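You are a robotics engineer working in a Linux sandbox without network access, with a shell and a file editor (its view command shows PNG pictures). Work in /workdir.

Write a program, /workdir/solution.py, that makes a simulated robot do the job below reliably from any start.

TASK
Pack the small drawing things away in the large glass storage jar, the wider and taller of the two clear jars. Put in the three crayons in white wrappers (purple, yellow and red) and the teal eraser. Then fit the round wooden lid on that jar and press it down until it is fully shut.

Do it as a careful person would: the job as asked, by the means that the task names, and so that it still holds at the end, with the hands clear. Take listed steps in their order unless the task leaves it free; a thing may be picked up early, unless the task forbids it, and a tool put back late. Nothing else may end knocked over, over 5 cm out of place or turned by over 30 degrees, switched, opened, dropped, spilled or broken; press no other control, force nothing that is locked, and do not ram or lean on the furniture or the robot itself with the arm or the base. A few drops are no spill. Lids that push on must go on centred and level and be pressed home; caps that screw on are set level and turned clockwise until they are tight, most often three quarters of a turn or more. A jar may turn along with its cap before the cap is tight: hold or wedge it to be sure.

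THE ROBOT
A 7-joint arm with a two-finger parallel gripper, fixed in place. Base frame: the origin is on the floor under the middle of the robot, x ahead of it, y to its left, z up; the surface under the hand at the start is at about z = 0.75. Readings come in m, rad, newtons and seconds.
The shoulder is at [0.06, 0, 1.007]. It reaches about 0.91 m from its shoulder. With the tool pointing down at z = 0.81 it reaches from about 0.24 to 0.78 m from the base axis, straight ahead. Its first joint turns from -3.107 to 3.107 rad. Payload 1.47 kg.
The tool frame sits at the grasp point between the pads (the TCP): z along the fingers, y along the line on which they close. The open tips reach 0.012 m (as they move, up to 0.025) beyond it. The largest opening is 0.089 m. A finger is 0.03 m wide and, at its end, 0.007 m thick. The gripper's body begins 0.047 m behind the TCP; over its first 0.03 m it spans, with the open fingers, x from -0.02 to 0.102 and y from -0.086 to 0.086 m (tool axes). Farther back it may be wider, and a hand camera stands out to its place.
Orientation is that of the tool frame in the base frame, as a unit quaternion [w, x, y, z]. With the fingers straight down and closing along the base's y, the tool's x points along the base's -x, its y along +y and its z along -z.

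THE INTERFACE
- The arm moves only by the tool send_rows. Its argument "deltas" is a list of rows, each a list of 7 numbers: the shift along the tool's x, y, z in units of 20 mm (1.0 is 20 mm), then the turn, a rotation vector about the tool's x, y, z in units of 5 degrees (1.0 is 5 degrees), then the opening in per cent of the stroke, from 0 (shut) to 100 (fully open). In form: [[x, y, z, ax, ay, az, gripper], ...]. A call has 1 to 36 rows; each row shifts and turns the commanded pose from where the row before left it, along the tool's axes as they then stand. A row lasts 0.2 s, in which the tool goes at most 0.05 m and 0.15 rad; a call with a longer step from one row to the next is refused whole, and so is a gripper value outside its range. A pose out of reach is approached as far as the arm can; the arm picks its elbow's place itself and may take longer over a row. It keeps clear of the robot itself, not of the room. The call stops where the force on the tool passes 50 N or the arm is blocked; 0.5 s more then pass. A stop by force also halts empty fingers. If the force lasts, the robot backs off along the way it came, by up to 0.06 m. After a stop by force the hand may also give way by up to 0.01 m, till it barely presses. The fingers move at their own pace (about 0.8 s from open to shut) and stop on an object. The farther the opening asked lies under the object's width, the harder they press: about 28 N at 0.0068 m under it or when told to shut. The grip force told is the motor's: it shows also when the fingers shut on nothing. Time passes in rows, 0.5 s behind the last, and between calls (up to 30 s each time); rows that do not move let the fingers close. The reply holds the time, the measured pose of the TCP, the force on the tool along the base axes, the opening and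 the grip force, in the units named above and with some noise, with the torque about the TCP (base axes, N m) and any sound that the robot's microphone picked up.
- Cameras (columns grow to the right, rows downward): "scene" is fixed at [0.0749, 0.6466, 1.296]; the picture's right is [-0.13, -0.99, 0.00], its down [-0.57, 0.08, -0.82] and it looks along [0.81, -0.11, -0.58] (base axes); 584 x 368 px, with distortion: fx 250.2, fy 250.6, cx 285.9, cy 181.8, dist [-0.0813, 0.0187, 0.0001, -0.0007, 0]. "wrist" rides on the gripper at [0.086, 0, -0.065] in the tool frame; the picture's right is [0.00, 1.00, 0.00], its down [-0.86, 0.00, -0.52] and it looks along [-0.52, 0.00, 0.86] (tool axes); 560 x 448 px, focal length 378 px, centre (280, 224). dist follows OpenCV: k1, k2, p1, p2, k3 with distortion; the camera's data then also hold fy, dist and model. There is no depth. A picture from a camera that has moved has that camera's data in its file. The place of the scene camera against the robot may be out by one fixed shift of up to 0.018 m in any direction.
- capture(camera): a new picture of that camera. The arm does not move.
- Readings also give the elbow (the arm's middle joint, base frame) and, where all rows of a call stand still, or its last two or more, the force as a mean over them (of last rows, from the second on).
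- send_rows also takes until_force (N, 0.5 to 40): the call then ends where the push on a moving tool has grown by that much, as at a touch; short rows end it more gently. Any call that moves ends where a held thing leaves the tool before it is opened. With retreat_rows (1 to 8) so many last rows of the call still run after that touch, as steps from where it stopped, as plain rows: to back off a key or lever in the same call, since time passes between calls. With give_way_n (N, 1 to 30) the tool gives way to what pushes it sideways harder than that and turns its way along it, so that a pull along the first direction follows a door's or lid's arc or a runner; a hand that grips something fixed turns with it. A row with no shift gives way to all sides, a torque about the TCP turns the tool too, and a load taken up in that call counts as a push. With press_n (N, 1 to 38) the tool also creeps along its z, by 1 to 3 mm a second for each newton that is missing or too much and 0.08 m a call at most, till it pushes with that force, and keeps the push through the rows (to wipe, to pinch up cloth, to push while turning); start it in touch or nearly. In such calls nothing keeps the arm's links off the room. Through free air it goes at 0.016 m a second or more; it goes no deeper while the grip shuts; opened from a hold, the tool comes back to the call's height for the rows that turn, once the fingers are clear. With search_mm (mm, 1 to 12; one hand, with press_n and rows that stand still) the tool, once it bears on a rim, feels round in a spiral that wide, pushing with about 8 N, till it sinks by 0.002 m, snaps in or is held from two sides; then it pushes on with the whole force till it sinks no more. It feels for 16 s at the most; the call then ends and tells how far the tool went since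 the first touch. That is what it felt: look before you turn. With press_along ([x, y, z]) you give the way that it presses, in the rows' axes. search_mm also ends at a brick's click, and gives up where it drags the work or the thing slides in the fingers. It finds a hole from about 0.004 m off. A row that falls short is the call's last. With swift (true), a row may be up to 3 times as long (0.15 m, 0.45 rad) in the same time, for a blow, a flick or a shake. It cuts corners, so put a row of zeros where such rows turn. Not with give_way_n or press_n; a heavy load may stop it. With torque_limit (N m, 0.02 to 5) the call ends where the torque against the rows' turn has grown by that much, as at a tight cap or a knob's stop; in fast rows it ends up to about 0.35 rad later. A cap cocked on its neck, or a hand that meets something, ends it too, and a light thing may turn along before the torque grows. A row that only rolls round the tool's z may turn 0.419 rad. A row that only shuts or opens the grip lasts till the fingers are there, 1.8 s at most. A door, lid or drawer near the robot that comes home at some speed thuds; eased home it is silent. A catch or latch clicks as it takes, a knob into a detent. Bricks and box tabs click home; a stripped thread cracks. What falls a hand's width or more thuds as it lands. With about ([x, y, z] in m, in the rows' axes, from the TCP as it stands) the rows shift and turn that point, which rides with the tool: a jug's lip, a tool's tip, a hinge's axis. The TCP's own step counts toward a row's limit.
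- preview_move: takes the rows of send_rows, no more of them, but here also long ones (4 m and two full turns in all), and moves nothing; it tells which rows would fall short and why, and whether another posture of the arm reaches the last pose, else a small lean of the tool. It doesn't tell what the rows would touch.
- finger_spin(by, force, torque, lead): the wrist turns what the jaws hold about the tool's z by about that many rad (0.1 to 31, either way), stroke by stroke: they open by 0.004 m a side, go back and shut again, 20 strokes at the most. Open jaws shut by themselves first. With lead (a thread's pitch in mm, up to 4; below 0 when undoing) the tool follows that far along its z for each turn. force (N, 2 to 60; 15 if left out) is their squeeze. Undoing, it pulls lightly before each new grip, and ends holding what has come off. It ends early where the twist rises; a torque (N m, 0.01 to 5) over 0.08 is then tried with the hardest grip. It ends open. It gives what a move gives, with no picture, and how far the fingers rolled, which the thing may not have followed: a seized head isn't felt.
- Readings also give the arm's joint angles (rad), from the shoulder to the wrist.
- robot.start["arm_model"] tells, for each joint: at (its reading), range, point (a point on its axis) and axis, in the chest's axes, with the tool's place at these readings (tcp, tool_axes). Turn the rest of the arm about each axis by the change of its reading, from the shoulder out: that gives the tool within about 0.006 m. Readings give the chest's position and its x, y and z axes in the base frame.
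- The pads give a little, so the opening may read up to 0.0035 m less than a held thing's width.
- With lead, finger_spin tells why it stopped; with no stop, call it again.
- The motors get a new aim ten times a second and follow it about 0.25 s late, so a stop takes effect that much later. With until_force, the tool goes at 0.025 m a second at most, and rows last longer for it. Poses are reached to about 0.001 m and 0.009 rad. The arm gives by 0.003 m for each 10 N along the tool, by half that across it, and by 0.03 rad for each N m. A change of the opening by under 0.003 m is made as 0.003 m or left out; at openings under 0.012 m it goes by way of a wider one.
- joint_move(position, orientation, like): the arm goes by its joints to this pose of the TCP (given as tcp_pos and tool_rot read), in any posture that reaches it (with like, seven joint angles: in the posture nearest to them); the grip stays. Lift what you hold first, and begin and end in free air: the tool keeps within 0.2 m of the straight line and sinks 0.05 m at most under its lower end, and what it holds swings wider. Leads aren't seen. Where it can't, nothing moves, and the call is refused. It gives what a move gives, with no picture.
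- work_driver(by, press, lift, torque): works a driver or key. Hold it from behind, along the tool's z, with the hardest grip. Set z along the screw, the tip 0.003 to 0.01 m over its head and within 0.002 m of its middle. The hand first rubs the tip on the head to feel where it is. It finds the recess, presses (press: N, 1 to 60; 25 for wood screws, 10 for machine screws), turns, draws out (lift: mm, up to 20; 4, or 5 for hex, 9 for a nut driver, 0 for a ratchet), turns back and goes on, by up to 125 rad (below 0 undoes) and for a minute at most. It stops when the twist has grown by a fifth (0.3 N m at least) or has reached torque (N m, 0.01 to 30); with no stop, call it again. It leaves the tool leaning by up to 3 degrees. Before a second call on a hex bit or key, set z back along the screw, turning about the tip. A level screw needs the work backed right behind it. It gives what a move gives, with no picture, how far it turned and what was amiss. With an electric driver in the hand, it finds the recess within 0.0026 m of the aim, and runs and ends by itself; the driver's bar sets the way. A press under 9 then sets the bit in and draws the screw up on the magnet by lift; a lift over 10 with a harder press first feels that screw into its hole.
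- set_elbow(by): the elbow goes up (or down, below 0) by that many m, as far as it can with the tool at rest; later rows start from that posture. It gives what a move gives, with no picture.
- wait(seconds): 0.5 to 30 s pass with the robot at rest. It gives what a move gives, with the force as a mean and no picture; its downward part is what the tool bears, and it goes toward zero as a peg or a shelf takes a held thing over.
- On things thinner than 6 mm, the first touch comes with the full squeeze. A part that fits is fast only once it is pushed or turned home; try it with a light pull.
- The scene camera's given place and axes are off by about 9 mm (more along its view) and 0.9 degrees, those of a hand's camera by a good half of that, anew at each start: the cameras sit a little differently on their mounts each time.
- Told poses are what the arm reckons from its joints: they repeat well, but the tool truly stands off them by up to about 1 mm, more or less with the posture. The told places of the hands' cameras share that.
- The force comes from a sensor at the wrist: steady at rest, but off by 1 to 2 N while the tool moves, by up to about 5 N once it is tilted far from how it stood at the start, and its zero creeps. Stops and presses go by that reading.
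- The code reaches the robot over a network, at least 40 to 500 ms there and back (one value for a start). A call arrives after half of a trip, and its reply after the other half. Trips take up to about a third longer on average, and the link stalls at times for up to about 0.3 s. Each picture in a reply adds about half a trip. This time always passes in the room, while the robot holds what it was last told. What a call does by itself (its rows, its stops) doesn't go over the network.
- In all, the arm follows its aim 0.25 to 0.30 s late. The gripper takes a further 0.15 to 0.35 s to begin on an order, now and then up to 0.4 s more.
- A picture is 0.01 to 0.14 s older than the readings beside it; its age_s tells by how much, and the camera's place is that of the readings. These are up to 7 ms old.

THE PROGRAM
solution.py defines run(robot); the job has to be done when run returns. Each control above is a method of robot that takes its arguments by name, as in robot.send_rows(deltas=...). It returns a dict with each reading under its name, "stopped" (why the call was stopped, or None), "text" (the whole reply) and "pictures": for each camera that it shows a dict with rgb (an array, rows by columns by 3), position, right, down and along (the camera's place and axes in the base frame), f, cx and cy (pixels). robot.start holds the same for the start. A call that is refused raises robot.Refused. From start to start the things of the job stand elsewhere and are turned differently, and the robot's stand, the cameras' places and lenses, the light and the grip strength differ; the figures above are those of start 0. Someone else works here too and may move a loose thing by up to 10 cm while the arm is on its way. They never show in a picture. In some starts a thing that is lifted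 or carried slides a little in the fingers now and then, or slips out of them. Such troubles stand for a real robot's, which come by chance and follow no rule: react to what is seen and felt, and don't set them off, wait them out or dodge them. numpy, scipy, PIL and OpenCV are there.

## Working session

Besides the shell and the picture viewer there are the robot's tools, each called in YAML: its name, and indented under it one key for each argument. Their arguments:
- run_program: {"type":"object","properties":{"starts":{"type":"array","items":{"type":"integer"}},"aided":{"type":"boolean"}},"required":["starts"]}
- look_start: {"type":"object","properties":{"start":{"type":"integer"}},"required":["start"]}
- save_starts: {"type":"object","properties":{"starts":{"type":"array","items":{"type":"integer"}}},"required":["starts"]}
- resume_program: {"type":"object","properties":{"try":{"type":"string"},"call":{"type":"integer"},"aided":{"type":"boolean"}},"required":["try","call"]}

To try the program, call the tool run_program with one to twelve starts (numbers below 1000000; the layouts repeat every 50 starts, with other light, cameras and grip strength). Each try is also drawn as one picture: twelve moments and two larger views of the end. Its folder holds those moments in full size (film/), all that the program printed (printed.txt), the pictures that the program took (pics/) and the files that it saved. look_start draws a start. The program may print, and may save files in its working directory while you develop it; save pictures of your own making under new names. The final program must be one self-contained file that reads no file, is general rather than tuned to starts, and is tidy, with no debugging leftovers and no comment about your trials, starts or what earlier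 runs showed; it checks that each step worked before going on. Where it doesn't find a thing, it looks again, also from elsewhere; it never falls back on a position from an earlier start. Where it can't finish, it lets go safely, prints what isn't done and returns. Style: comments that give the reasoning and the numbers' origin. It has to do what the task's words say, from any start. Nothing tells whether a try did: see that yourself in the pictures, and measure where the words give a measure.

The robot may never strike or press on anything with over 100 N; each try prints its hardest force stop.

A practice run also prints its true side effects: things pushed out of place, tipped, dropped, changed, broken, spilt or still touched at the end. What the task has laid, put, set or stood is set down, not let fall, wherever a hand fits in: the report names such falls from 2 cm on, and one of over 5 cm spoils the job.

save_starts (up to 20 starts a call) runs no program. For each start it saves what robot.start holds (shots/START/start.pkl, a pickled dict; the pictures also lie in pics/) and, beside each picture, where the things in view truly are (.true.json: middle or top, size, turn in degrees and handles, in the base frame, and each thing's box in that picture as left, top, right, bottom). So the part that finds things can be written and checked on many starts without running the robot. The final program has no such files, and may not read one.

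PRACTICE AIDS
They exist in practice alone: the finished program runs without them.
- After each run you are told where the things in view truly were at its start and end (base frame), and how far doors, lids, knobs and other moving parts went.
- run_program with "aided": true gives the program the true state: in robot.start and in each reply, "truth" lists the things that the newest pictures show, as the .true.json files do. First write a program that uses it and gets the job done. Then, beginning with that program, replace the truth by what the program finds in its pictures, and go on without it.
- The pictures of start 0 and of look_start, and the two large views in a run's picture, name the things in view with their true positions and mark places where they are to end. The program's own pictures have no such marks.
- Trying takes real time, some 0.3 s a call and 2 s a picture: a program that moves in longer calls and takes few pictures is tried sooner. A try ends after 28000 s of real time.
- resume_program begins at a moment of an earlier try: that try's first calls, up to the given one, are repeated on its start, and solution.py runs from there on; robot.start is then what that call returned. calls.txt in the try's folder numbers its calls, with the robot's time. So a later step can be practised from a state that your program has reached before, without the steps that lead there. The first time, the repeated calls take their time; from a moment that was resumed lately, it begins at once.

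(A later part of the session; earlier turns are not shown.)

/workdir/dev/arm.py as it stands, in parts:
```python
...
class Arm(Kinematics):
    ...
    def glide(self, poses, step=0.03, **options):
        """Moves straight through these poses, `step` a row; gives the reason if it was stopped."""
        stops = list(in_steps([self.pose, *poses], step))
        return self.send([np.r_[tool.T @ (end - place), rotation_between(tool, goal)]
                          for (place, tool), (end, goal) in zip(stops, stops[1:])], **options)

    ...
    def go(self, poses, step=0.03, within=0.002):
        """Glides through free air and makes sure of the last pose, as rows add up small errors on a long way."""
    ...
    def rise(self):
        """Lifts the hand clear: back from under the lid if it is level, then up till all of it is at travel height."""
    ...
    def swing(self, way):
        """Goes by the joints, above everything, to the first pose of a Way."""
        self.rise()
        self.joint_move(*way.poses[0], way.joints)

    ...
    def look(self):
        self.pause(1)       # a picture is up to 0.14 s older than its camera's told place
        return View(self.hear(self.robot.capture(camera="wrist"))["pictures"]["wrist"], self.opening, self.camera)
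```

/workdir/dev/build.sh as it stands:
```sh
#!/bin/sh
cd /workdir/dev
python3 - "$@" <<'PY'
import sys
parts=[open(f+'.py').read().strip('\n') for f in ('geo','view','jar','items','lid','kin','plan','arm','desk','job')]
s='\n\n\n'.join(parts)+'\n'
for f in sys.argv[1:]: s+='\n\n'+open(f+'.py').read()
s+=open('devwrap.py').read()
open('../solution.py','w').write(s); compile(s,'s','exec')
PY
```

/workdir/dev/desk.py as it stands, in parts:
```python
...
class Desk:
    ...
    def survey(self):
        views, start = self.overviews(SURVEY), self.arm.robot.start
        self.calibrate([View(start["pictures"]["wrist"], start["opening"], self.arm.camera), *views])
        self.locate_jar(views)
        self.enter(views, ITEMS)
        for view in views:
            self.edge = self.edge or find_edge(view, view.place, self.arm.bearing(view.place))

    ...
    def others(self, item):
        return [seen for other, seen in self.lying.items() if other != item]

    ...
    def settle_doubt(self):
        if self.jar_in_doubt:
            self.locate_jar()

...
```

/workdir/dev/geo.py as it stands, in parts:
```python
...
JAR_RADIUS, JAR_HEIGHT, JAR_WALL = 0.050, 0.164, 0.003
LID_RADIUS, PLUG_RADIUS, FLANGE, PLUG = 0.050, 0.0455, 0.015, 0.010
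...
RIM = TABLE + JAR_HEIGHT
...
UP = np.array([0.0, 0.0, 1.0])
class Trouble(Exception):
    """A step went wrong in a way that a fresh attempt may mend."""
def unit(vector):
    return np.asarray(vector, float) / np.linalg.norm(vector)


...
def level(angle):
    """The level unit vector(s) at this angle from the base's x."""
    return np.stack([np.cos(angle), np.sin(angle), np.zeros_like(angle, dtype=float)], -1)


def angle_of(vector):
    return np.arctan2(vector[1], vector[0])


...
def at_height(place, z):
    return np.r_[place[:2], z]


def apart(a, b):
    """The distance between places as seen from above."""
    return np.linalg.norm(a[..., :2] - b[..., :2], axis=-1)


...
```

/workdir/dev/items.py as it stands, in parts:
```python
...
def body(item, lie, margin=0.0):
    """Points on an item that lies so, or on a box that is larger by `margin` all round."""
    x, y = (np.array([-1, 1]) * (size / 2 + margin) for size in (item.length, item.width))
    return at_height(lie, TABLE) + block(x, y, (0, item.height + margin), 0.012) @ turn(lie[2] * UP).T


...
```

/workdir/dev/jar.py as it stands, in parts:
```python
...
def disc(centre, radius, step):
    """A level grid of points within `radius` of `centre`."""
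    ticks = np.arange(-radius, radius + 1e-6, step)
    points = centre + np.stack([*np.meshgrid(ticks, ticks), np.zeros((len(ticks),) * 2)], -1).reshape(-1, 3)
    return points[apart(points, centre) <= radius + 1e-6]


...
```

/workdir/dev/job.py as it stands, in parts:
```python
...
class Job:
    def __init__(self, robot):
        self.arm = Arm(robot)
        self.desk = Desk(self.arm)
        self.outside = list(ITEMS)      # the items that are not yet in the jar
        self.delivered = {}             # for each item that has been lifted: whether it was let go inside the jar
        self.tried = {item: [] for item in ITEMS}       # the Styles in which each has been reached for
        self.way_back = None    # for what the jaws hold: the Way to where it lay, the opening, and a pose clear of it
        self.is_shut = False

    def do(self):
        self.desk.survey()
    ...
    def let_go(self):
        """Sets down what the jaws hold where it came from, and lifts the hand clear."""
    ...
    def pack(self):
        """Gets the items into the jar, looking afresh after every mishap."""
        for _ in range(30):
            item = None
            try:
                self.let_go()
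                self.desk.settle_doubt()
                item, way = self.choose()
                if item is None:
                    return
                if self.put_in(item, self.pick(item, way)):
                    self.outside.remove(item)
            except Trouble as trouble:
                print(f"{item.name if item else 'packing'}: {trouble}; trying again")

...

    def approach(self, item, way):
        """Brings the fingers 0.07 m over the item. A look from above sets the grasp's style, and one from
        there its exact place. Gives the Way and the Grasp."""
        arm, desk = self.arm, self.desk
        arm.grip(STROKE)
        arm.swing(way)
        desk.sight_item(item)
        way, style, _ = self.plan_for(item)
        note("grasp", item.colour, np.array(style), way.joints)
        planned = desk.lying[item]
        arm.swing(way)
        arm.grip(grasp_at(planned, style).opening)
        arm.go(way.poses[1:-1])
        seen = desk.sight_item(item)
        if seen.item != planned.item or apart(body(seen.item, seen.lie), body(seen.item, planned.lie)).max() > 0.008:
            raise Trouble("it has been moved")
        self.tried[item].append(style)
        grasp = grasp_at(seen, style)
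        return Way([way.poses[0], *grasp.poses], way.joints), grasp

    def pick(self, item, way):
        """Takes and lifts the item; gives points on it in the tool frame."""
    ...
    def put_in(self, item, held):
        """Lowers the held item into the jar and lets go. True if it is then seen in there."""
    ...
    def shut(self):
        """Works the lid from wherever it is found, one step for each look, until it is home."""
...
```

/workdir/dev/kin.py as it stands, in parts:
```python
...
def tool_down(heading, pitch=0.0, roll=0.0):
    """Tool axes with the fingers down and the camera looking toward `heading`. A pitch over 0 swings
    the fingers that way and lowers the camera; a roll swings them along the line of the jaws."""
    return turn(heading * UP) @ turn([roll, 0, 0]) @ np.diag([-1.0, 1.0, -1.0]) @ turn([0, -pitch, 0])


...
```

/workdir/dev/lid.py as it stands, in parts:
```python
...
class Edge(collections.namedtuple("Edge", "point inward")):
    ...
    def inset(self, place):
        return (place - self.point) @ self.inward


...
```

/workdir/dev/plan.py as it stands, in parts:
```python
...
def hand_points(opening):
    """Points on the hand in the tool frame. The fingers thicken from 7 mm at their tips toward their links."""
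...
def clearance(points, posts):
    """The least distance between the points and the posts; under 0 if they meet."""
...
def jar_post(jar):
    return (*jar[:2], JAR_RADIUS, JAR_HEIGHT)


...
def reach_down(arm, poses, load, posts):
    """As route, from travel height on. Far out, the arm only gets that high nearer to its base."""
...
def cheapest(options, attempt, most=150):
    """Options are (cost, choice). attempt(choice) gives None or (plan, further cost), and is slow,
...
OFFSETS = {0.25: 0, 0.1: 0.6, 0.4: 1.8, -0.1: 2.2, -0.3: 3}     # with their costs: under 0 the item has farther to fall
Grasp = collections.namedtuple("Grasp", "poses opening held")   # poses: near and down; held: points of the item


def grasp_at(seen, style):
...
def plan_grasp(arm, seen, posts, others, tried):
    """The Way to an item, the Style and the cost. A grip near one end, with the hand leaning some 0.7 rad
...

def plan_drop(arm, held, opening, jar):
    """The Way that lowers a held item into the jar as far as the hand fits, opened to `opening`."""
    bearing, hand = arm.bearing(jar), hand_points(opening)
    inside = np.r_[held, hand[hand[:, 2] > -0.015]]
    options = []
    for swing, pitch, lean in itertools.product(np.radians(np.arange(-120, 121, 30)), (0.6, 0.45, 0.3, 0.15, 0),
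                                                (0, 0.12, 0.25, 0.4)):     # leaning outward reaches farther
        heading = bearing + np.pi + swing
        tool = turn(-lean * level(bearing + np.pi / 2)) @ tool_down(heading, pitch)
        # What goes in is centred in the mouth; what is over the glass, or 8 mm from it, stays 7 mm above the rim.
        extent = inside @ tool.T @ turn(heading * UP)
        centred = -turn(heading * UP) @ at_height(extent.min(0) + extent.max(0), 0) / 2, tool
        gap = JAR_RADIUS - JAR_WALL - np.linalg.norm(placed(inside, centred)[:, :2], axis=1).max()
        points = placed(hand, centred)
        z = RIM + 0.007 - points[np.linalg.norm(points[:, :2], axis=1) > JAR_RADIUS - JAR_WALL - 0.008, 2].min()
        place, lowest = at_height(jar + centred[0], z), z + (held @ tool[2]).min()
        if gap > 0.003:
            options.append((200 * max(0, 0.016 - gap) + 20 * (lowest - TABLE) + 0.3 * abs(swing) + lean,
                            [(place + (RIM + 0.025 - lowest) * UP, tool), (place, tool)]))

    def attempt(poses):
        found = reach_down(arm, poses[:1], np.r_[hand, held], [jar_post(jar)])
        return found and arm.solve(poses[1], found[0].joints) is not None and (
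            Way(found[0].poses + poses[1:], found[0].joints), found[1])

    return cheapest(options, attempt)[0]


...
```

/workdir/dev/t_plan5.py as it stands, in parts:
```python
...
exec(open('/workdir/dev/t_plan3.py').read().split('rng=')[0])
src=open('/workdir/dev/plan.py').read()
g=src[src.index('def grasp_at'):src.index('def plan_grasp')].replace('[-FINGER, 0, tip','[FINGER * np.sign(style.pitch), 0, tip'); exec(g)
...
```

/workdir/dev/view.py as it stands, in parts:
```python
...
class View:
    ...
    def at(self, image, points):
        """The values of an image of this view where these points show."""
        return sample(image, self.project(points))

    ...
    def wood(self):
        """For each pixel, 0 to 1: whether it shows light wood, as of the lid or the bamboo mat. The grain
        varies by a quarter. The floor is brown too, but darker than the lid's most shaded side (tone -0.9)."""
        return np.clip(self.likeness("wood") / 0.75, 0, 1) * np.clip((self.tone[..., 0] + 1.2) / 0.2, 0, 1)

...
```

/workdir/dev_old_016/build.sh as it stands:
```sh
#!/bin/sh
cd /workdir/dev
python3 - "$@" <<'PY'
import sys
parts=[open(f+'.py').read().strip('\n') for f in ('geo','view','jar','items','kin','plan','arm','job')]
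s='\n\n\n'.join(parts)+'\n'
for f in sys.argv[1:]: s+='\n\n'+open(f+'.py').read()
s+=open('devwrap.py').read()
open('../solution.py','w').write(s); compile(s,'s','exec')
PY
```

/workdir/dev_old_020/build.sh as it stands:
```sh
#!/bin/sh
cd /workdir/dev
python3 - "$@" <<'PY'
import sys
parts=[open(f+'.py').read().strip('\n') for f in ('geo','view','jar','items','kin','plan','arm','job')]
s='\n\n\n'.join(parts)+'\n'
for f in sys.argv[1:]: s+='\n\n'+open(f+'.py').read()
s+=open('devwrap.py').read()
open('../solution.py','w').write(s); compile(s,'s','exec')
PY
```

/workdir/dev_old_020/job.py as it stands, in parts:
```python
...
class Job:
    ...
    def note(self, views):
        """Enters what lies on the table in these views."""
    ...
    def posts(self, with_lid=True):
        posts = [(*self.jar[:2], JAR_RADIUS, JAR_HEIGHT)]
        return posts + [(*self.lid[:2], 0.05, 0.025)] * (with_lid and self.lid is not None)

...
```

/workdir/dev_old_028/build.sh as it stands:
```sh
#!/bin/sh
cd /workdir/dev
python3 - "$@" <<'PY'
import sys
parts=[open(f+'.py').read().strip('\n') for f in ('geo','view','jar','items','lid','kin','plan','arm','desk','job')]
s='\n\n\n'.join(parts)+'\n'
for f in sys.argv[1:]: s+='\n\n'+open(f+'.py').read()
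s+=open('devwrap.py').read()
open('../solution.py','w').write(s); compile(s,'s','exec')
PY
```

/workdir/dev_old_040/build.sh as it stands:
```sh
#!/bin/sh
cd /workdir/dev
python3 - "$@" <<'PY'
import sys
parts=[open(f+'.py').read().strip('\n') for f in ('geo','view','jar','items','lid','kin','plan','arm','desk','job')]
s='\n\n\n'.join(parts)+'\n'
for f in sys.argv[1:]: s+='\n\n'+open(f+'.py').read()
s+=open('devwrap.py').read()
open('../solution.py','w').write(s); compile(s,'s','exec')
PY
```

```bash
cd /workdir; cat dev/items.py dev/lid.py dev/kin.py; cat dev/t_plan6.py
```

```text
# ---------------------------------------------------------------- finding the crayons and the eraser
# The table is full of stains in their colours, so each is known by its whole pattern, not by colour alone.

Sighting = collections.namedtuple("Sighting", "sure item lie view")     # lie: x, y, yaw
SURE = 0.58     # the things score 0.65 to 1; paint tubes and stains stay under 0.55


def probe(view, image, lies, z, xs, ys):
    """Samples of an image on a grid (xs along, ys across, in mm) laid at each (x, y, yaw) of `lies`."""
    along = level(lies[:, 2])[:, None, None]
    grid = along * np.array(xs)[:, None] + np.cross(UP, along) * np.array(ys)[:, None, None]
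    return view.at(image, np.c_[lies[:, :2], np.full(len(lies), z)][:, None, None] + grid / 1000)


def crayon_cues(view, paint, lies, item):
    """A crayon runs from -46 to 46 mm: coloured butt to -41, white wrapper to 28 (printed in the
    middle), coloured point. Each cue is about 1 where a crayon lies so, and about 0 where none does."""
    z = TABLE + 0.6 * item.height
    tone = probe(view, view.tone, lies, z, (-37, -31, -25, 10, 17, 24), (-2, 0, 2, -6.5, 6.5))
    wrapper = tone[:, :3].mean(1)
    ridge = np.clip((wrapper[:, None, :, 0] - tone[:, 3:, :, 0]) / 0.25, -1, 1.3).reshape(-1, 4, 3).mean(2)
    white = np.exp(-(np.linalg.norm(wrapper[..., 1:] - WHITE, axis=-1) / 0.12) ** 2).mean(1)
    point = probe(view, paint, lies, z, (30.5, 33, 36, 39), (-1, 1)).mean((1, 2))
    butt = probe(view, paint, lies, z, (-44.5, -43), (-1.5, 1.5)).mean((1, 2))
    beside = probe(view, paint, lies, z, (33, 38, 43), (-6.5, 6.5)).mean((1, 2))
    bright = np.minimum(1, 1.3 + np.median(wrapper[..., 0], axis=1))
    return np.c_[ridge, white, point / 0.8, 0.35 + butt, 1.2 - beside, bright]


def eraser_cues(view, paint, lies, item):
    """The eraser runs from -31 to 31 mm: teal sleeve to 7 (printed along the middle), then bare white
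    rubber, which differs from the table mainly by the shadow round it."""
    top, half = TABLE + item.height, 500 * item.width

    def outside(image, xs, ys):
        # The outline is the top's edge on the far side and the foot's on the near side.
        return np.minimum(probe(view, image, lies, top, xs, ys), probe(view, image, lies, TABLE, xs, ys))

    sleeve, rubber, inner, outer = (-27, -20, -12, -4, 4), (12, 20, 27), (2 - half, half - 2), (-2 - half, half + 2)
    teal = probe(view, paint, lies, top, sleeve, inner).mean(2) / 0.8
    beside = outside(paint, sleeve, outer).mean((1, 2))
    ends = np.maximum(outside(paint, (-33,), inner), probe(view, paint, lies, top, (10,), inner)).mean((1, 2))
    tone = probe(view, view.tone, lies, top, rubber, (3 - half, half - 3))
    white = np.exp(-(np.linalg.norm(tone[..., 1:] - WHITE, axis=-1) / 0.15) ** 2).mean((1, 2))
    ridge = np.clip((tone[..., 0] - outside(view.tone, rubber, outer)[..., 0]) / 0.2, -1, 1).mean((1, 2))
    return np.c_[teal, 1 - beside, 1 - ends, white, 0.3 + 0.7 * ridge]


def body(item, lie, margin=0.0):
    """Points on an item that lies so, or on a box that is larger by `margin` all round."""
    x, y = (np.array([-1, 1]) * (size / 2 + margin) for size in (item.length, item.width))
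    return at_height(lie, TABLE) + block(x, y, (0, item.height + margin), 0.012) @ turn(lie[2] * UP).T


def fit_item(view, item):
    """The likeliest lie of an item on the table, as a Sighting that is as sure as its weakest cue."""
    # The search starts from spots of the item's colour, of size `spot`, which lie `lever` ahead of its middle.
    cues, lever, spot = (eraser_cues, -0.012, 0.005) if item.colour == "teal" else (crayon_cues, 0.034, 0.0015)
    paint = view.likeness(item.colour)

    def merit(lies):
        values = cues(view, paint, lies, item)
        return values.mean(1) + 0.5 * values.min(1)

    width = spot * view.f / (view.place[2] - TABLE)
    spots = cv2.GaussianBlur(paint, (0, 0), width) - cv2.GaussianBlur(paint, (0, 0), 3 * width)
    pixels = np.argwhere(spots > 0.12)[np.argsort(-spots[spots > 0.12]), ::-1]
    seeds = view.on_plane(pixels.astype(float), TABLE + item.height)
    seeds = seeds[np.sort(np.unique(np.round(seeds[:, :2] / 0.0025), axis=0, return_index=True)[1])]
    seeds = seeds[np.linalg.norm(seeds[:, :2], axis=1) < REACH][:500]
    if not len(seeds):
        return Sighting(0.0, item, None, view)

    # Each seed is tried at 90 yaws, and the dozen best climb in ever finer steps.
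    yaws = np.tile(np.radians(np.arange(0, 360, 4.0)), len(seeds))
    lies = np.c_[(np.repeat(seeds, 90, 0) - lever * level(yaws))[:, :2], yaws]
    rough = merit(lies).reshape(-1, 90)
    steps = np.array(list(itertools.product((0, -1, 1), repeat=3))) * [0.001, 0.001, 0.03]
    found = []
    for seed in np.argsort(-rough.max(1))[:12]:
        lie = lies[seed * 90 + rough[seed].argmax()]
        for size in (2, 2, 1, 1, 1, 0.5, 0.5, 0.25, 0.25):
            lie = lie + size * steps[merit(lie + size * steps).argmax()]
        found.append(lie)
    best = found[merit(np.array(found)).argmax()]
    return Sighting(float(cues(view, paint, best[None], item).min()), item, best, view)


def find_item(view, item):
    """An item as it lies flat or, where that does not fit, on its narrow side, as an eraser may after a fall."""
    seen = fit_item(view, item)
    if seen.sure < SURE and item.width != item.height:
        upright = fit_item(view, item._replace(width=item.height, height=item.width))
        if upright.sure > seen.sure and view.sees(body(upright.item, upright.lie)).all():
            return upright
    return seen


class Surroundings:
    """The table within 0.1 m of an item, in cells of 1 mm: how far each is from the mat or another item,
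    and how far from anything else that does not look bare, which may be only a stain."""

    def __init__(self, seen, others):
        view, self.corner = seen.view, at_height(seen.lie - 0.1, TABLE)
        cells = self.corner + np.dstack([*np.meshgrid(*[np.arange(200) / 1000] * 2), np.zeros((200, 200))])
        foreign = ~view.cover(body(seen.item, seen.lie, 0.002))
        solid, doubtful = (np.uint8(cv2.GaussianBlur(view.at(image * foreign, cells), (0, 0), 2) > 0.55)
                           for image in (view.wood(), view.clutter()))
        for other in others:
            cv2.fillConvexPoly(solid, cv2.convexHull(np.int32(self.cell_of(body(other.item, other.lie)))), 1)
        self.room = np.dstack([cv2.distanceTransform(1 - mask, cv2.DIST_L2, 3)
                               - cv2.distanceTransform(mask, cv2.DIST_L2, 3) for mask in (solid, doubtful)])

    def cell_of(self, points):
        return 1000 * (points - self.corner)[:, :2]

    def cost(self, points):
        """The drawback of sweeping these places: 4 where they touch something solid, none from 5 mm off."""
        solid, doubtful = sample(self.room, np.clip(self.cell_of(points), 0, 199)).min(0)
        return 0.8 * np.clip(5 - solid, 0, 12) + 0.15 * np.clip(4 - doubtful, 0, 8)


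def colour_gained(before, after, jar, colour):
    """In how many pixels a colour has turned up in the jar, up to a crayon's length over its floor,
    between two views from one pose."""
    gained = after.likeness(colour) - cv2.dilate(before.likeness(colour), np.ones((5, 5))) > 0.3
    floor = disc(jar, JAR_RADIUS, 0.005)
    return np.sum(gained * before.free * after.cover(np.r_[floor, floor + 0.1 * UP]))
# ---------------------------------------------------------------- finding the lid and the table's edge

def fit_lid(view, top):
    """Refines a guess, good to 12 mm, at the middle of a level lid's top. Gives it and the share of
    the lid's outline that ends there within 1.2 mm, or (None, 0) if under a quarter of it shows."""
    wood, out = view.wood(), level(np.radians(np.arange(0, 360, 5.0)))
    for span in (0.012, 0.006, 0.004):
        # Where the flank shows, the outline is the flange's lower edge.
        points = top + LID_RADIUS * out
        points -= FLANGE * UP * (np.sum((view.place - points) * out, -1, keepdims=True) > 0)
        offset, depth = view.drops(wood, points, out, span)
        spokes, offset = out[depth > 0.4, :2], offset[depth > 0.4]
        if len(spokes) < len(out) / 4:
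            return None, 0.0
        fit = least_squares(lambda mm, a, b: a @ mm - 1000 * b, np.zeros(2), loss="cauchy", args=(spokes, offset))
        top = top + np.r_[fit.x, 0] / 1000
    return top, np.sum(np.abs(fit.fun) < 1.2) / len(out)


def find_lid(view, z):
    """Seeks a level lid whose top is at z: a disc of wood with none just outside. Gives what fit_lid gives."""
    wood = view.wood()
    seeds = view.on_plane(np.argwhere(cv2.erode(wood, np.ones((15, 15)))[::4, ::4] > 0.7)[:, ::-1] * 4.0, z)
    if not len(seeds):
        return None, 0.0
    spokes = level(np.radians(np.arange(0, 360, 15.0)))
    inner, outer = (view.at(wood, seeds[:, None] + (LID_RADIUS + step) * spokes) for step in (-0.007, 0.012))
    return fit_lid(view, seeds[(inner * (1 - outer)).mean(1).argmax()])


def lid_on_table(views):
    """As find_lid, for the flange's upper face. A lid that lies upside down has that face 10 mm lower,
    which from 0.38 m draws its outline in by 1.3 mm all round: only the right height fits well."""
    return max((find_lid(view, TABLE + top) for view in views for top in (LID_HEIGHT, FLANGE)), key=lambda fit: fit[1])


def lid_in_jaws(view, pose, side):
    """The middle, in the tool frame, of a lid that is held by its faces with the flange on that side of y.
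    The camera has it edge on, and the two rays that graze the flange fix the circle.
    None if an end is hidden or has wood behind it."""
    place, tool = pose
    eye = (view.place - place) @ tool * [1, 0, 1]
    angles = np.radians(np.linspace(0, 62, 621))        # the picture's height, from the tool's z
    rays = np.c_[-np.sin(angles), 0 * angles, np.cos(angles)]
    wood, ends = view.likeness("wood", darkest=-2.5), []    # the fingers shade it deeply
    for y in (0.001, 0.003, 0.005, 0.007):              # on the flange, clear of its chamfer
        points = place + (eye + 0.14 * rays + [0, side * y, 0]) @ tool.T    # 0.14 m: about as far as the ends
        bare = np.flatnonzero(view.at(wood, points) < 0.45)
        split = np.searchsorted(bare, len(angles) // 2)
        if 0 < split < len(bare) and view.sees(points[bare[split - 1:split + 1]]).all():
            ends.append(angles[bare[split - 1:split + 1]])
    agreed = [pair for pair in ends if np.abs(pair - np.median(ends, 0)).max() < np.radians(0.3)]
    if len(agreed) < 3:
        return None
    aim, half = np.mean(agreed), np.ptp(np.mean(agreed, 0)) / 2
    if not 0.28 < half < 0.42:      # 0.18 to 0.12 m away
        return None
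    return eye + LID_RADIUS / np.sin(half) * np.array([-np.sin(aim), 0, np.cos(aim)])


class Edge(collections.namedtuple("Edge", "point inward")):
    """The table's near edge: a point on it and the level direction from there onto the table."""

    def inset(self, place):
        return (place - self.point) @ self.inward


def find_edge(view, place, bearing):
    """The straight line, on the robot's side of `place`, at which the bright table gives way to the dark
    floor; None if less than 0.1 m of it shows. `bearing` is that of `place` from the robot."""
    light = np.clip((view.tone[..., 0] + 1.0) / 0.7, 0, 1)      # the floor is at -1.4, shadows on the table at -0.3
    dark = (1 - light) * view.free
    marks = np.linspace(-0.2, 0.2, 41)[:, None]
    best, edge = 0, None
    for inward in level(bearing + np.radians(np.arange(-70, 71, 2.0))):
        feet = at_table(place) - np.arange(-0.02, 0.4, 0.004)[:, None] * inward
        lines = feet[:, None] + marks * np.cross(UP, inward)
        score = np.sum(view.at(light, lines + 0.005 * inward) * view.at(dark, lines - 0.005 * inward)
                       * view.at(dark, lines - 0.03 * inward), 1)
        if score.max() > best:
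            best, edge = score.max(), Edge(feet[score.argmax()], inward)
    if best < 10:
        return None
    for span in (0.012, 0.006):
        along = np.cross(UP, edge.inward)
        offset, depth = view.drops(light, edge.point + marks * along, np.tile(-edge.inward, (len(marks), 1)), span)
        if np.sum(depth > 0.5) < 10:
            return None
        terms = np.c_[np.ones(len(marks)), marks][depth > 0.5]
        shift, skew = least_squares(lambda mm, a, b: a @ mm - 1000 * b, np.zeros(2), loss="cauchy",
                                    args=(terms, offset[depth > 0.5])).x / 1000
        edge = Edge(edge.point - shift * edge.inward, unit(edge.inward + skew * along))
    return Edge(edge.point - 0.0045 * edge.inward, edge.inward)     # its rounding, that wide, shows dark too
# ---------------------------------------------------------------- poses and postures

def tool_down(heading, pitch=0.0, roll=0.0):
    """Tool axes with the fingers down and the camera looking toward `heading`. A pitch over 0 swings
    the fingers that way and lowers the camera; a roll swings them along the line of the jaws."""
    return turn(heading * UP) @ turn([roll, 0, 0]) @ np.diag([-1.0, 1.0, -1.0]) @ turn([0, -pitch, 0])


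def tool_level(heading, side, dip=0.0):
    """Tool axes with the fingers toward `heading`, `dip` under the level, one over the other.
    With side +1 the tool's y is up and the camera on the left; with -1 the hand is the other way round."""
    z = np.cos(dip) * level(heading) - np.sin(dip) * UP
    x = side * level(heading + np.pi / 2)
    return np.c_[x, np.cross(z, x), z]


def camera_pose(place, target, heading):
    """The pose that puts the camera at `place`, aimed at `target`, the picture's down toward `heading`."""
    along = unit(target - place)
    down = unit(level(heading) - along * (level(heading) @ along))
    tool = Rotation.from_matrix(np.c_[np.cross(down, along), down, along] @ CAMERA_AXES.T).as_matrix()
    return place - tool @ CAMERA_PLACE, tool


def rotation_between(tool, goal):
    """The rotation vector, in the tool's axes, that turns it to `goal`."""
    return Rotation.from_matrix(tool.T @ goal).as_rotvec()


def in_steps(poses, step, angle=0.1):
    """The straight moves from each pose to the next, cut into steps of at most `step` and `angle`."""
    yield poses[0]
    for (place, tool), (end, goal) in zip(poses, poses[1:]):
        spin = rotation_between(tool, goal)
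        n = 1 + int(max(np.linalg.norm(end - place) / step, np.linalg.norm(spin) / angle))
        for share in np.arange(1, n + 1) / n:
            yield place + share * (end - place), tool @ turn(share * spin)


class Kinematics:
    """The arm's model, to tell beforehand which moves it can make and where its links go."""

    def __init__(self, start):
        model, chest, frame = start["arm_model"], np.array(start["chest position"]), np.array(start["chest axes"])
        self.rest, self.limits = np.array(model["at"]), np.array(model["range"])
        self.points = chest + np.array(model["point"]) @ frame
        self.axes = np.array([unit(axis) for axis in model["axis"]]) @ frame
        self.rest_place = chest + np.array(model["tcp"]) @ frame
        self.rest_tool = (np.array(model["tool_axes"]) @ frame).T

    def bearing(self, place):
        """The direction in which a place lies from the shoulder."""
        return angle_of(place - self.points[0])

    def forward(self, joints):
        """The tool's place and axes, and a point and the axis of each joint."""
        steps = turn(self.axes * (joints - self.rest)[:, None])
        rotation, shift, points, axes = np.eye(3), np.zeros(3), [], []
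        for point, axis, step in zip(self.points, self.axes, steps):
            points.append(rotation @ point + shift)
            axes.append(rotation @ axis)
            shift, rotation = shift + rotation @ (point - step @ point), rotation @ step
        return rotation @ self.rest_place + shift, rotation @ self.rest_tool, np.array(points), np.array(axes)

    def usual_posture(self, place, tool):
        """A rough posture with the elbow up. For a level hand the forearm is rolled a quarter turn,
        so that the wrist, some 0.3 m behind the TCP, bends sideways."""
        if tool[2, 2] < -0.5:
            bearing, heading = self.bearing(place), angle_of(tool[:, 1]) - np.pi / 2
            return np.array([bearing, 0.3, 0, 1.7, 0, 1.3, wrap(bearing - heading + np.pi)])
        bearing = self.bearing(place - 0.3 * tool[:, 2])
        bend = np.sign(wrap(angle_of(tool[:, 2]) - bearing))
        return np.array([bearing, 0.2, 0.2 * bend, 2.3, 1.6 * bend, 1.45, 1.8 * bend * np.sign(bend * tool[2, 1])])

    def solve(self, pose, joints=None):
        """Joint angles for a pose, near `joints` or the usual posture. None unless each joint stays 0.08
        within its range and the elbow is neither nearly straight nor nearly folded."""
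        place, tool = pose
        joints = self.usual_posture(place, tool) if joints is None else joints
        low, high = self.limits[:, 0] + 0.08, self.limits[:, 1] - 0.08
        low[3], high[3] = 0.62, 2.8
        for _ in range(40):
            joints = np.clip(joints, low, high)
            at, axes, points, spins = self.forward(joints)
            error = np.r_[place - at, 0.3 * axes @ rotation_between(axes, tool)]    # 1 rad weighs as 0.3 m
            if np.linalg.norm(error) < 3e-4:
                return joints
            jacobian = np.vstack([np.cross(spins, at - points).T, 0.3 * spins.T])
            change = jacobian.T @ np.linalg.solve(jacobian @ jacobian.T + 1e-4 * np.eye(6), error)
            joints = joints + change * min(1, 0.3 / np.abs(change).max())
        return None

    def follow(self, poses, joints=None):
        """The postures in which the arm passes through closely spaced poses, or None if it cannot."""
        postures = []
        for pose in poses:
            joints = self.solve(pose, joints)
            if joints is None or (postures and np.abs(joints - postures[-1]).max() > 0.7):
                return None
            postures.append(joints)
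        return np.array(postures)

    def forearm(self, joints):
        """Points on the middle line of the wrist and the forearm."""
        place, _, points, _ = self.forward(joints)
        bend = points[6] + 0.66 * (points[6] - place)       # where the last link meets the one before
        return np.r_[np.linspace(points[6], bend, 4), np.linspace(bend, points[5], 3),
                     np.linspace(points[5], points[3], 10)]
import sys,json; sys.path.insert(0,'/workdir/dev')
exec(open('/workdir/dev/t_plan3.py').read().split('rng=')[0])
V=level(np.pi/4)
rng=np.random.default_rng(int(sys.argv[1]))
done=open('/workdir/v/l2.txt').read()
for s in range(int(sys.argv[1]),int(sys.argv[2])):
    st=pickle.load(open(f'/workdir/shots/{s}/start.pkl','rb')); K=Kinematics(st); T=truth(s)
    J=np.array([t for t in T if t['name']=='glass storage jar'][0]['centre']); J[2]=TABLE
    v=View(st['pictures']['wrist'],0.089,Camera()); U=level(3*np.pi/4); e=find_edge(v,0.56*V+0.2*U+TABLE*UP,np.pi/4) or find_edge(v,0.56*V-0.15*U+TABLE*UP,np.pi/4); e=0.435+0.05*round((0.56-e.inset(0.56*V)-0.435)/0.05)
    edge=Edge(e*V+TABLE*UP,V)
    for item in (ITEMS[0],ITEMS[3])*2:
        while True:
            a=rng.uniform(-np.pi,np.pi); lie=np.r_[(J+rng.uniform(0.05,0.11)*level(K.bearing(J)+a))[:2],rng.uniform(0,7)]
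            gap=apart(body(item,lie),J).min()-JAR_RADIUS
            if 0<gap<0.015: break
        seen=Sighting(1,item,lie,None)
        tag='%d %s gap %2.0f side %4.0f toj %3.0f'%(s,item.colour,1000*gap,np.degrees(a),np.degrees(abs(wrap(2*(lie[2]-angle_of(J[:2]-lie[:2])))/2)))
        if tag+' NONE' not in done: continue
        if edge.inset(at_height(lie,TABLE))<0.005: continue
        spots=[J+0.04*level(x) for x in np.radians(np.arange(0,360,30))]
        spots=sorted([p for p in spots if edge.inset(p)>min(0.055,edge.inset(J)-0.001) and apart(body(item,lie),p).min()>JAR_RADIUS+gap],key=lambda p:-apart(body(item,lie),p).min())
        res='NONE'
        for k,p in enumerate(spots):
            try: res='ok k%d c%.1f'%(k,plan_grasp(K,seen,[jar_post(p)],[],[])[2]); break
            except Trouble: pass
        print(tag,'r%.2f'%np.hypot(*lie[:2]),res,flush=True)
```

```bash
cd /workdir; rm -rf dev_old_042; cp -r dev dev_old_042; python3 - <<'PY'
p='dev/plan.py'; s=open(p).read()
s=s.replace('''def plan_drop(arm, held, opening, jar):''','''def plan_shift(arm, jar, seen, things, edge):
    """The Way that takes the jar by its rim and slides it 0.04 m away from an item, clear of the `things` (points).
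    The grip is on the hind side, which would have to rise for the jar to tip."""
    def attempt(choice):
        ahead, flip = choice
        tool = tool_down(angle_of(ahead) + flip)
        grip = at_height(jar, RIM - 0.005) - (JAR_RADIUS - JAR_WALL / 2) * ahead
        return reach_down(arm, [(grip + 0.05 * UP, tool), (grip, tool), (grip + 0.04 * ahead, tool)],
                          hand_points(RIM_OPENING), [])

    options, clutter = [], seen.view.clutter()
    for ahead in level(np.radians(np.arange(0, 360, 30.0))):
        end = jar + 0.04 * ahead
        room, ground = clearance(body(seen.item, seen.lie), [jar_post(end)]), disc(end, JAR_RADIUS, 0.01)
        if room > 0.02 and clearance(things, [jar_post(end)]) > 0.005 and edge.inset(end) > JAR_RADIUS + 0.005:
            rough = seen.view.at(clutter, ground[apart(ground, jar) > JAR_RADIUS]).mean()
            options += [(10 * rough - 100 * room, (ahead, flip)) for flip in (-np.pi / 2, np.pi / 2)]
    return cheapest(options, attempt)[0]


def plan_drop(arm, held, opening, jar):''')
s=s.replace('''Grasp = collections.namedtuple("Grasp", "poses opening held")   # poses: near and down; held: points of the item
''','''Grasp = collections.namedtuple("Grasp", "poses opening held")   # poses: near and down; held: points of the item
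RIM_OPENING = 0.025     # 11 mm clear of the jar's wall on either side
''')
open(p,'w').write(s)

p='dev/job.py'; s=open(p).read()
s=s.replace('''        self.is_shut = False

    def do''','''        self.may_shift_jar = True       # only once, so that it stays within 0.05 m of its place
        self.is_shut = False

    def do''')
s=s.replace('''                if item is None:
                    return
                if self.put_in(item, self.pick(item, way)):''','''                if item is None and not self.make_room():
                    return
                if item and self.put_in(item, self.pick(item, way)):''')
s=s.replace('''    def approach(self, item, way):''','''    def make_room(self):
        """Slides the jar away from an item that lies too near it to be gripped. False if there is none."""
        arm, desk = self.arm, self.desk
        near = [seen for seen in desk.lying.values() if clearance(body(seen.item, seen.lie), desk.posts()[:1]) < 0.04]
        if not (near and self.may_shift_jar and desk.edge):
            return False
        self.may_shift_jar = False
        things = [body(seen.item, seen.lie) for seen in near + desk.others(near[0].item)]
        things += [] if desk.lid is None else [disc(desk.lid, LID_RADIUS, 0.005)]
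        way = plan_shift(arm, desk.jar, near[0], np.concatenate(things), desk.edge)
        _, above, grip, end = way.poses
        arm.swing(way)
        arm.grip(RIM_OPENING)
        arm.go([above], within=0.001)
        desk.jar_in_doubt = True
        if arm.glide([grip], 0.005, until_force=3):
            raise Trouble("the fingers came down on the jar's rim")
        arm.grip(0)
        note("rim", arm.opening, arm.now["wrist_force"])
        arm.glide([end], 0.003, until_force=10)
        note("shifted", arm.place - end[0], arm.opening, arm.now["wrist_force"])
        arm.grip(RIM_OPENING)
        desk.jar = desk.jar + at_height(arm.place - grip[0], 0)
        return True

    def approach(self, item, way):''')
open(p,'w').write(s)
PY
cat dev/x8.py; cat dev/mkres.py; cat dev/lay.py | head -30; grep -n "NONE" v/l2.txt | head -70
```

```text
LONG, SIDE = 0.0, 0.007

def run(robot):
    job = resumed(robot, 0.05)
    arm, desk = job.arm, job.desk
    job.outside = []
    job.let_go()
    desk.sight_lid()
    pinch = plan_pinch(arm, desk.lid, desk.edge, desk.jar)[0]
    job.pinch(pinch)
    middle, side = pinch.middle, pinch.side
    way, heading = plan_hinge(arm, arm.pose, arm.joints, middle, side, desk.jar)
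    arm.go(way.poses[1:-1], 0.02)
    middle = lid_in_jaws(arm.look(), arm.pose, side)
    place, tool = hinge_poses(desk.jar + LONG * level(heading) + SIDE * level(heading + np.pi / 2), middle, heading, side)[-1]
    arm.go([(place + 0.015 * UP, tool)], 0.01, within=0.0007)
    arm.glide([(place - 0.009 * UP, tool)], 0.002, until_force=2)
    note("hinge", arm.place - place)
    arm.jaws = LID_HEIGHT + 0.005
    arm.shift(0.002 * side * tool[:, 1])
    arm.pause(3)
    arm.shift(-0.036 * level(heading), step=0.002)
    job.let_go()
    note(truth(arm, "lid", "glass storage jar"))
    job.shut()
    job.let_go()
    note(job.is_shut)
"""mkres.py RUN -> dev/res.py: resumed(robot, jaws) gives a Job with that run's calibration and jar."""
import sys; sys.path.insert(0,'/workdir/dev')
from logs import *
run=sys.argv[1]
L=pickle.load(open(f'/workdir/runs/{run}/log.pkl','rb')); st=L[0][2]
V=views(run,only=[0]); cast=V[0].camera.cast
jar=[l for l in open(f'/workdir/runs/{run}/notes.txt') if '] jar [' in l][0]
jar=jar.split('] [')[1].split(']')[0].split()
keep={k:st[k] for k in ('arm_model','chest position','chest axes')}
open('/workdir/dev/res.py','w').write(f'''
def resumed(robot, jaws):
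    now = robot.start
    robot.start = {{**now, **{keep!r}}}
    job = Job(robot)
    job.arm.now, job.arm.jaws = now, jaws
    job.arm.camera.mount, job.arm.camera.cast = np.array({mount_of(run).tolist()}), np.array({cast.tolist()})
    job.desk.calibration_views = [None] * 6
    job.desk.jar, job.desk.jar_in_doubt = np.array({[float(x) for x in jar]}), False
    return job

def truth(arm, *names):
    return [(t["centre"], t["tilt"]) for n in names for t in arm.now.get("truth", []) if t["name"] == n]
''')
exec(open('dev/base.py').read())
import json
def truth(s):
    th={}
    for c in ['scene','wrist']:
        for t in json.load(open(f'shots/{s}/pics/000_{c}.true.json'))['things']:
            th[(t['name'],tuple(t.get('centre',[0,0,0])))]=t
    return list(th.values())
def seg(t):
    c=np.array(t['centre'][:2]); d=np.array([np.cos(np.radians(t['yaw'])),np.sin(np.radians(t['yaw']))])
    return c+np.linspace(-.5,.5,21)[:,None]*d*t['size'][0]
if __name__=='__main__':
  im=np.full((900,1200,3),255,np.uint8)
  U=np.array([-1,1])/2**.5; V=np.array([1,1])/2**.5
  for s in range(40):
    d=pickle.load(open(f'shots/{s}/start.pkl','rb')); p=d['pictures']['wrist']
    g=cv2.GaussianBlur(p['rgb'],(0,0),1.5)[...,1]
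    # table edge distance along V
    vs=np.arange(0.25,0.6,0.002); prof=[]
    for v in vs:
        X=np.c_[np.outer(np.linspace(-0.4,0.5,60),U)+v*V,np.full(60,.75)]-p['position']
        u=p['f']*(X@p['right'])/(X@p['along'])+p['cx']; w=p['f']*(X@p['down'])/(X@p['along'])+p['cy']
        ok=(u>0)&(u<559)&(w>0)&(w<280)
        prof.append(np.median(g[w[ok].astype(int),u[ok].astype(int)]) if ok.sum()>3 else np.nan)
    ed=vs[np.nanargmax(np.diff(prof))]
    T=truth(s); J=np.array([t for t in T if t['name']=='glass storage jar'][0]['centre'][:2])
    it=[t for t in T if t['name'] in('crayon','eraser')]
    dj=[round(np.linalg.norm(seg(t)-J,axis=1).min()-.05,3) for t in it]
    dc=[round(np.linalg.norm(np.array(t['centre'][:2])-J)-.05,3) for t in it]
    dm=min(np.linalg.norm(seg(a)[:,None]-seg(b)[None],axis=2).min() for i,a in enumerate(it) for b in it[:i])
1:0 purple gap  0 side   49 toj  55 NONE
2:0 teal gap 11 side   38 toj  22 NONE
4:0 teal gap  5 side  -72 toj  61 NONE
6:1 teal gap  0 side   68 toj  55 NONE
10:2 teal gap  5 side  -27 toj  26 NONE
11:2 purple gap  3 side  156 toj  83 NONE
14:3 teal gap 12 side -165 toj   8 NONE
18:4 teal gap 12 side -159 toj  87 NONE
23:5 purple gap  1 side  178 toj  10 NONE
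27:6 purple gap  5 side  -27 toj  42 NONE
32:7 teal gap  2 side   71 toj  65 NONE
33:8 purple gap 13 side  -38 toj   7 NONE
38:9 teal gap  5 side  177 toj  88 NONE
41:10 purple gap 13 side   76 toj  32 NONE
42:10 teal gap  7 side  -47 toj  45 NONE
46:11 teal gap  7 side  -50 toj  46 NONE
48:11 teal gap  4 side   16 toj  13 NONE
50:12 teal gap  2 side   55 toj  76 NONE
51:12 purple gap  0 side  -22 toj   6 NONE
54:13 teal gap  1 side    4 toj  87 NONE
56:13 teal gap  2 side   62 toj  31 NONE
58:14 teal gap  7 side   40 toj  17 NONE
59:14 purple gap  8 side  -10 toj  14 NONE
60:14 teal gap  9 side   56 toj  29 NONE
61:15 purple gap  1 side  -25 toj  71 NONE
63:15 purple gap 10 side -125 toj  86 NONE
65:16 purple gap  4 side  -26 toj   3 NONE
66:16 teal gap 13 side   79 toj  87 NONE
71:17 purple gap  1 side  -38 toj   9 NONE
72:17 teal gap  6 side   24 toj  21 NONE
74:18 teal gap  9 side  -11 toj  86 NONE
82:20 teal gap  1 side   42 toj  31 NONE
84:20 teal gap  8 side  -62 toj  48 NONE
85:21 purple gap  3 side  -15 toj  13 NONE
87:21 purple gap 13 side   -7 toj  66 NONE
90:22 teal gap  9 side  137 toj  77 NONE
92:22 teal gap  2 side  -87 toj  83 NONE
96:23 teal gap 13 side   17 toj  15 NONE
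98:24 teal gap  9 side   60 toj  15 NONE
99:24 purple gap  2 side -167 toj  86 NONE
101:25 purple gap  4 side  -43 toj  52 NONE
104:25 teal gap  1 side -164 toj  76 NONE
105:26 purple gap 14 side  -98 toj  87 NONE
108:26 teal gap  9 side  -42 toj  46 NONE
109:27 purple gap 12 side   31 toj  44 NONE
116:28 teal gap 11 side   11 toj  14 NONE
122:30 teal gap  2 side  -95 toj  68 NONE
124:30 teal gap 11 side   13 toj  42 NONE
127:31 purple gap  2 side  -11 toj  70 NONE
134:33 teal gap  1 side   28 toj  13 NONE
137:34 purple gap  2 side    6 toj  83 NONE
141:35 purple gap  1 side  130 toj  60 NONE
142:35 teal gap  3 side   61 toj  67 NONE
143:35 purple gap  3 side  -74 toj  52 NONE
145:36 purple gap  7 side   17 toj  62 NONE
146:36 teal gap  7 side  -12 toj  17 NONE
148:36 teal gap  5 side  -21 toj  10 NONE
150:37 teal gap 15 side   83 toj  86 NONE
152:37 teal gap  1 side   18 toj  73 NONE
154:38 teal gap  9 side   -2 toj  17 NONE
156:38 teal gap  7 side  -77 toj  68 NONE
160:39 teal gap 13 side   62 toj  84 NONE
```

```bash
cd /workdir; cat > dev/x10.py <<'EOF'
def run(robot):
    job = Job(robot)
    arm, desk = job.arm, job.desk
    desk.survey()
    rng = np.random.default_rng(0)
    bodies = {i: body(s.item, s.lie) for i, s in desk.lying.items()}
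    things = np.concatenate(list(bodies.values()) + [disc(desk.lid, LID_RADIUS + 0.01, 0.005)])
    tested, found = 0, None
    for _ in range(6000):
        end = desk.jar + rng.uniform(0.02, 0.16) * level(rng.uniform(0, 6.3))
        gaps = {i: clearance(b, [jar_post(end)]) for i, b in bodies.items()}
        item = min(gaps, key=gaps.get)
        if not 0.003 < gaps[item] < 0.008 or desk.edge.inset(end) < 0.06 or desk.edge.inset(end) > 0.24:
            continue
        if min(clearance(things, [jar_post(p)]) for p in np.linspace(desk.jar, end, 12)) < 0.003:
            continue
        seen = desk.lying[item]
        ground = np.concatenate([disc(p, JAR_RADIUS + 0.005, 0.01) for p in np.linspace(desk.jar, end, 5)])
        ground = ground[apart(ground, desk.jar) > JAR_RADIUS + 0.01]
        if seen.view.at(seen.view.wood(), ground).mean() > 0.02:
            continue
        tested += 1
        try:
            plan_grasp(arm, seen, [jar_post(end)] + desk.posts()[1:], desk.others(item), [])
        except Trouble:
            found = end
            break
        if tested > 12:
            break
    note("HARNESS", tested, found, item.colour)
    if found is None:
        return
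    ahead = unit(found - desk.jar)
    grip = at_height(desk.jar, RIM - 0.005) - (JAR_RADIUS - JAR_WALL / 2) * ahead
    def attempt(flip):
        tool = tool_down(angle_of(ahead) + flip)
        return reach_down(arm, [(grip + 0.05 * UP, tool), (grip, tool), (grip + found - desk.jar, tool)], hand_points(RIM_OPENING), [])
    way = cheapest([(0, -np.pi / 2), (0, np.pi / 2)], attempt)[0]
    _, above, g, e = way.poses
    arm.swing(way)
    arm.grip(RIM_OPENING)
    arm.go([above], within=0.001)
    arm.glide([g], 0.005, until_force=3)
    arm.look()
    arm.grip(0)
    note("rim", arm.opening, arm.now["wrist_force"])
    arm.glide([e], 0.003, until_force=10)
    note("shifted", arm.place - e[0], arm.opening, arm.now["wrist_force"])
    arm.look()
    arm.grip(RIM_OPENING)
    arm.rise()
    desk.jar, desk.jar_in_doubt = found, True
    desk.settle_doubt()
    note("HARNESS jar", desk.jar - found)
    job.pack()
    note(job.outside)
    job.shut()
    job.let_go()
    note(job.is_shut)
EOF
dev/build.sh x10
```

```text
(no output)
```

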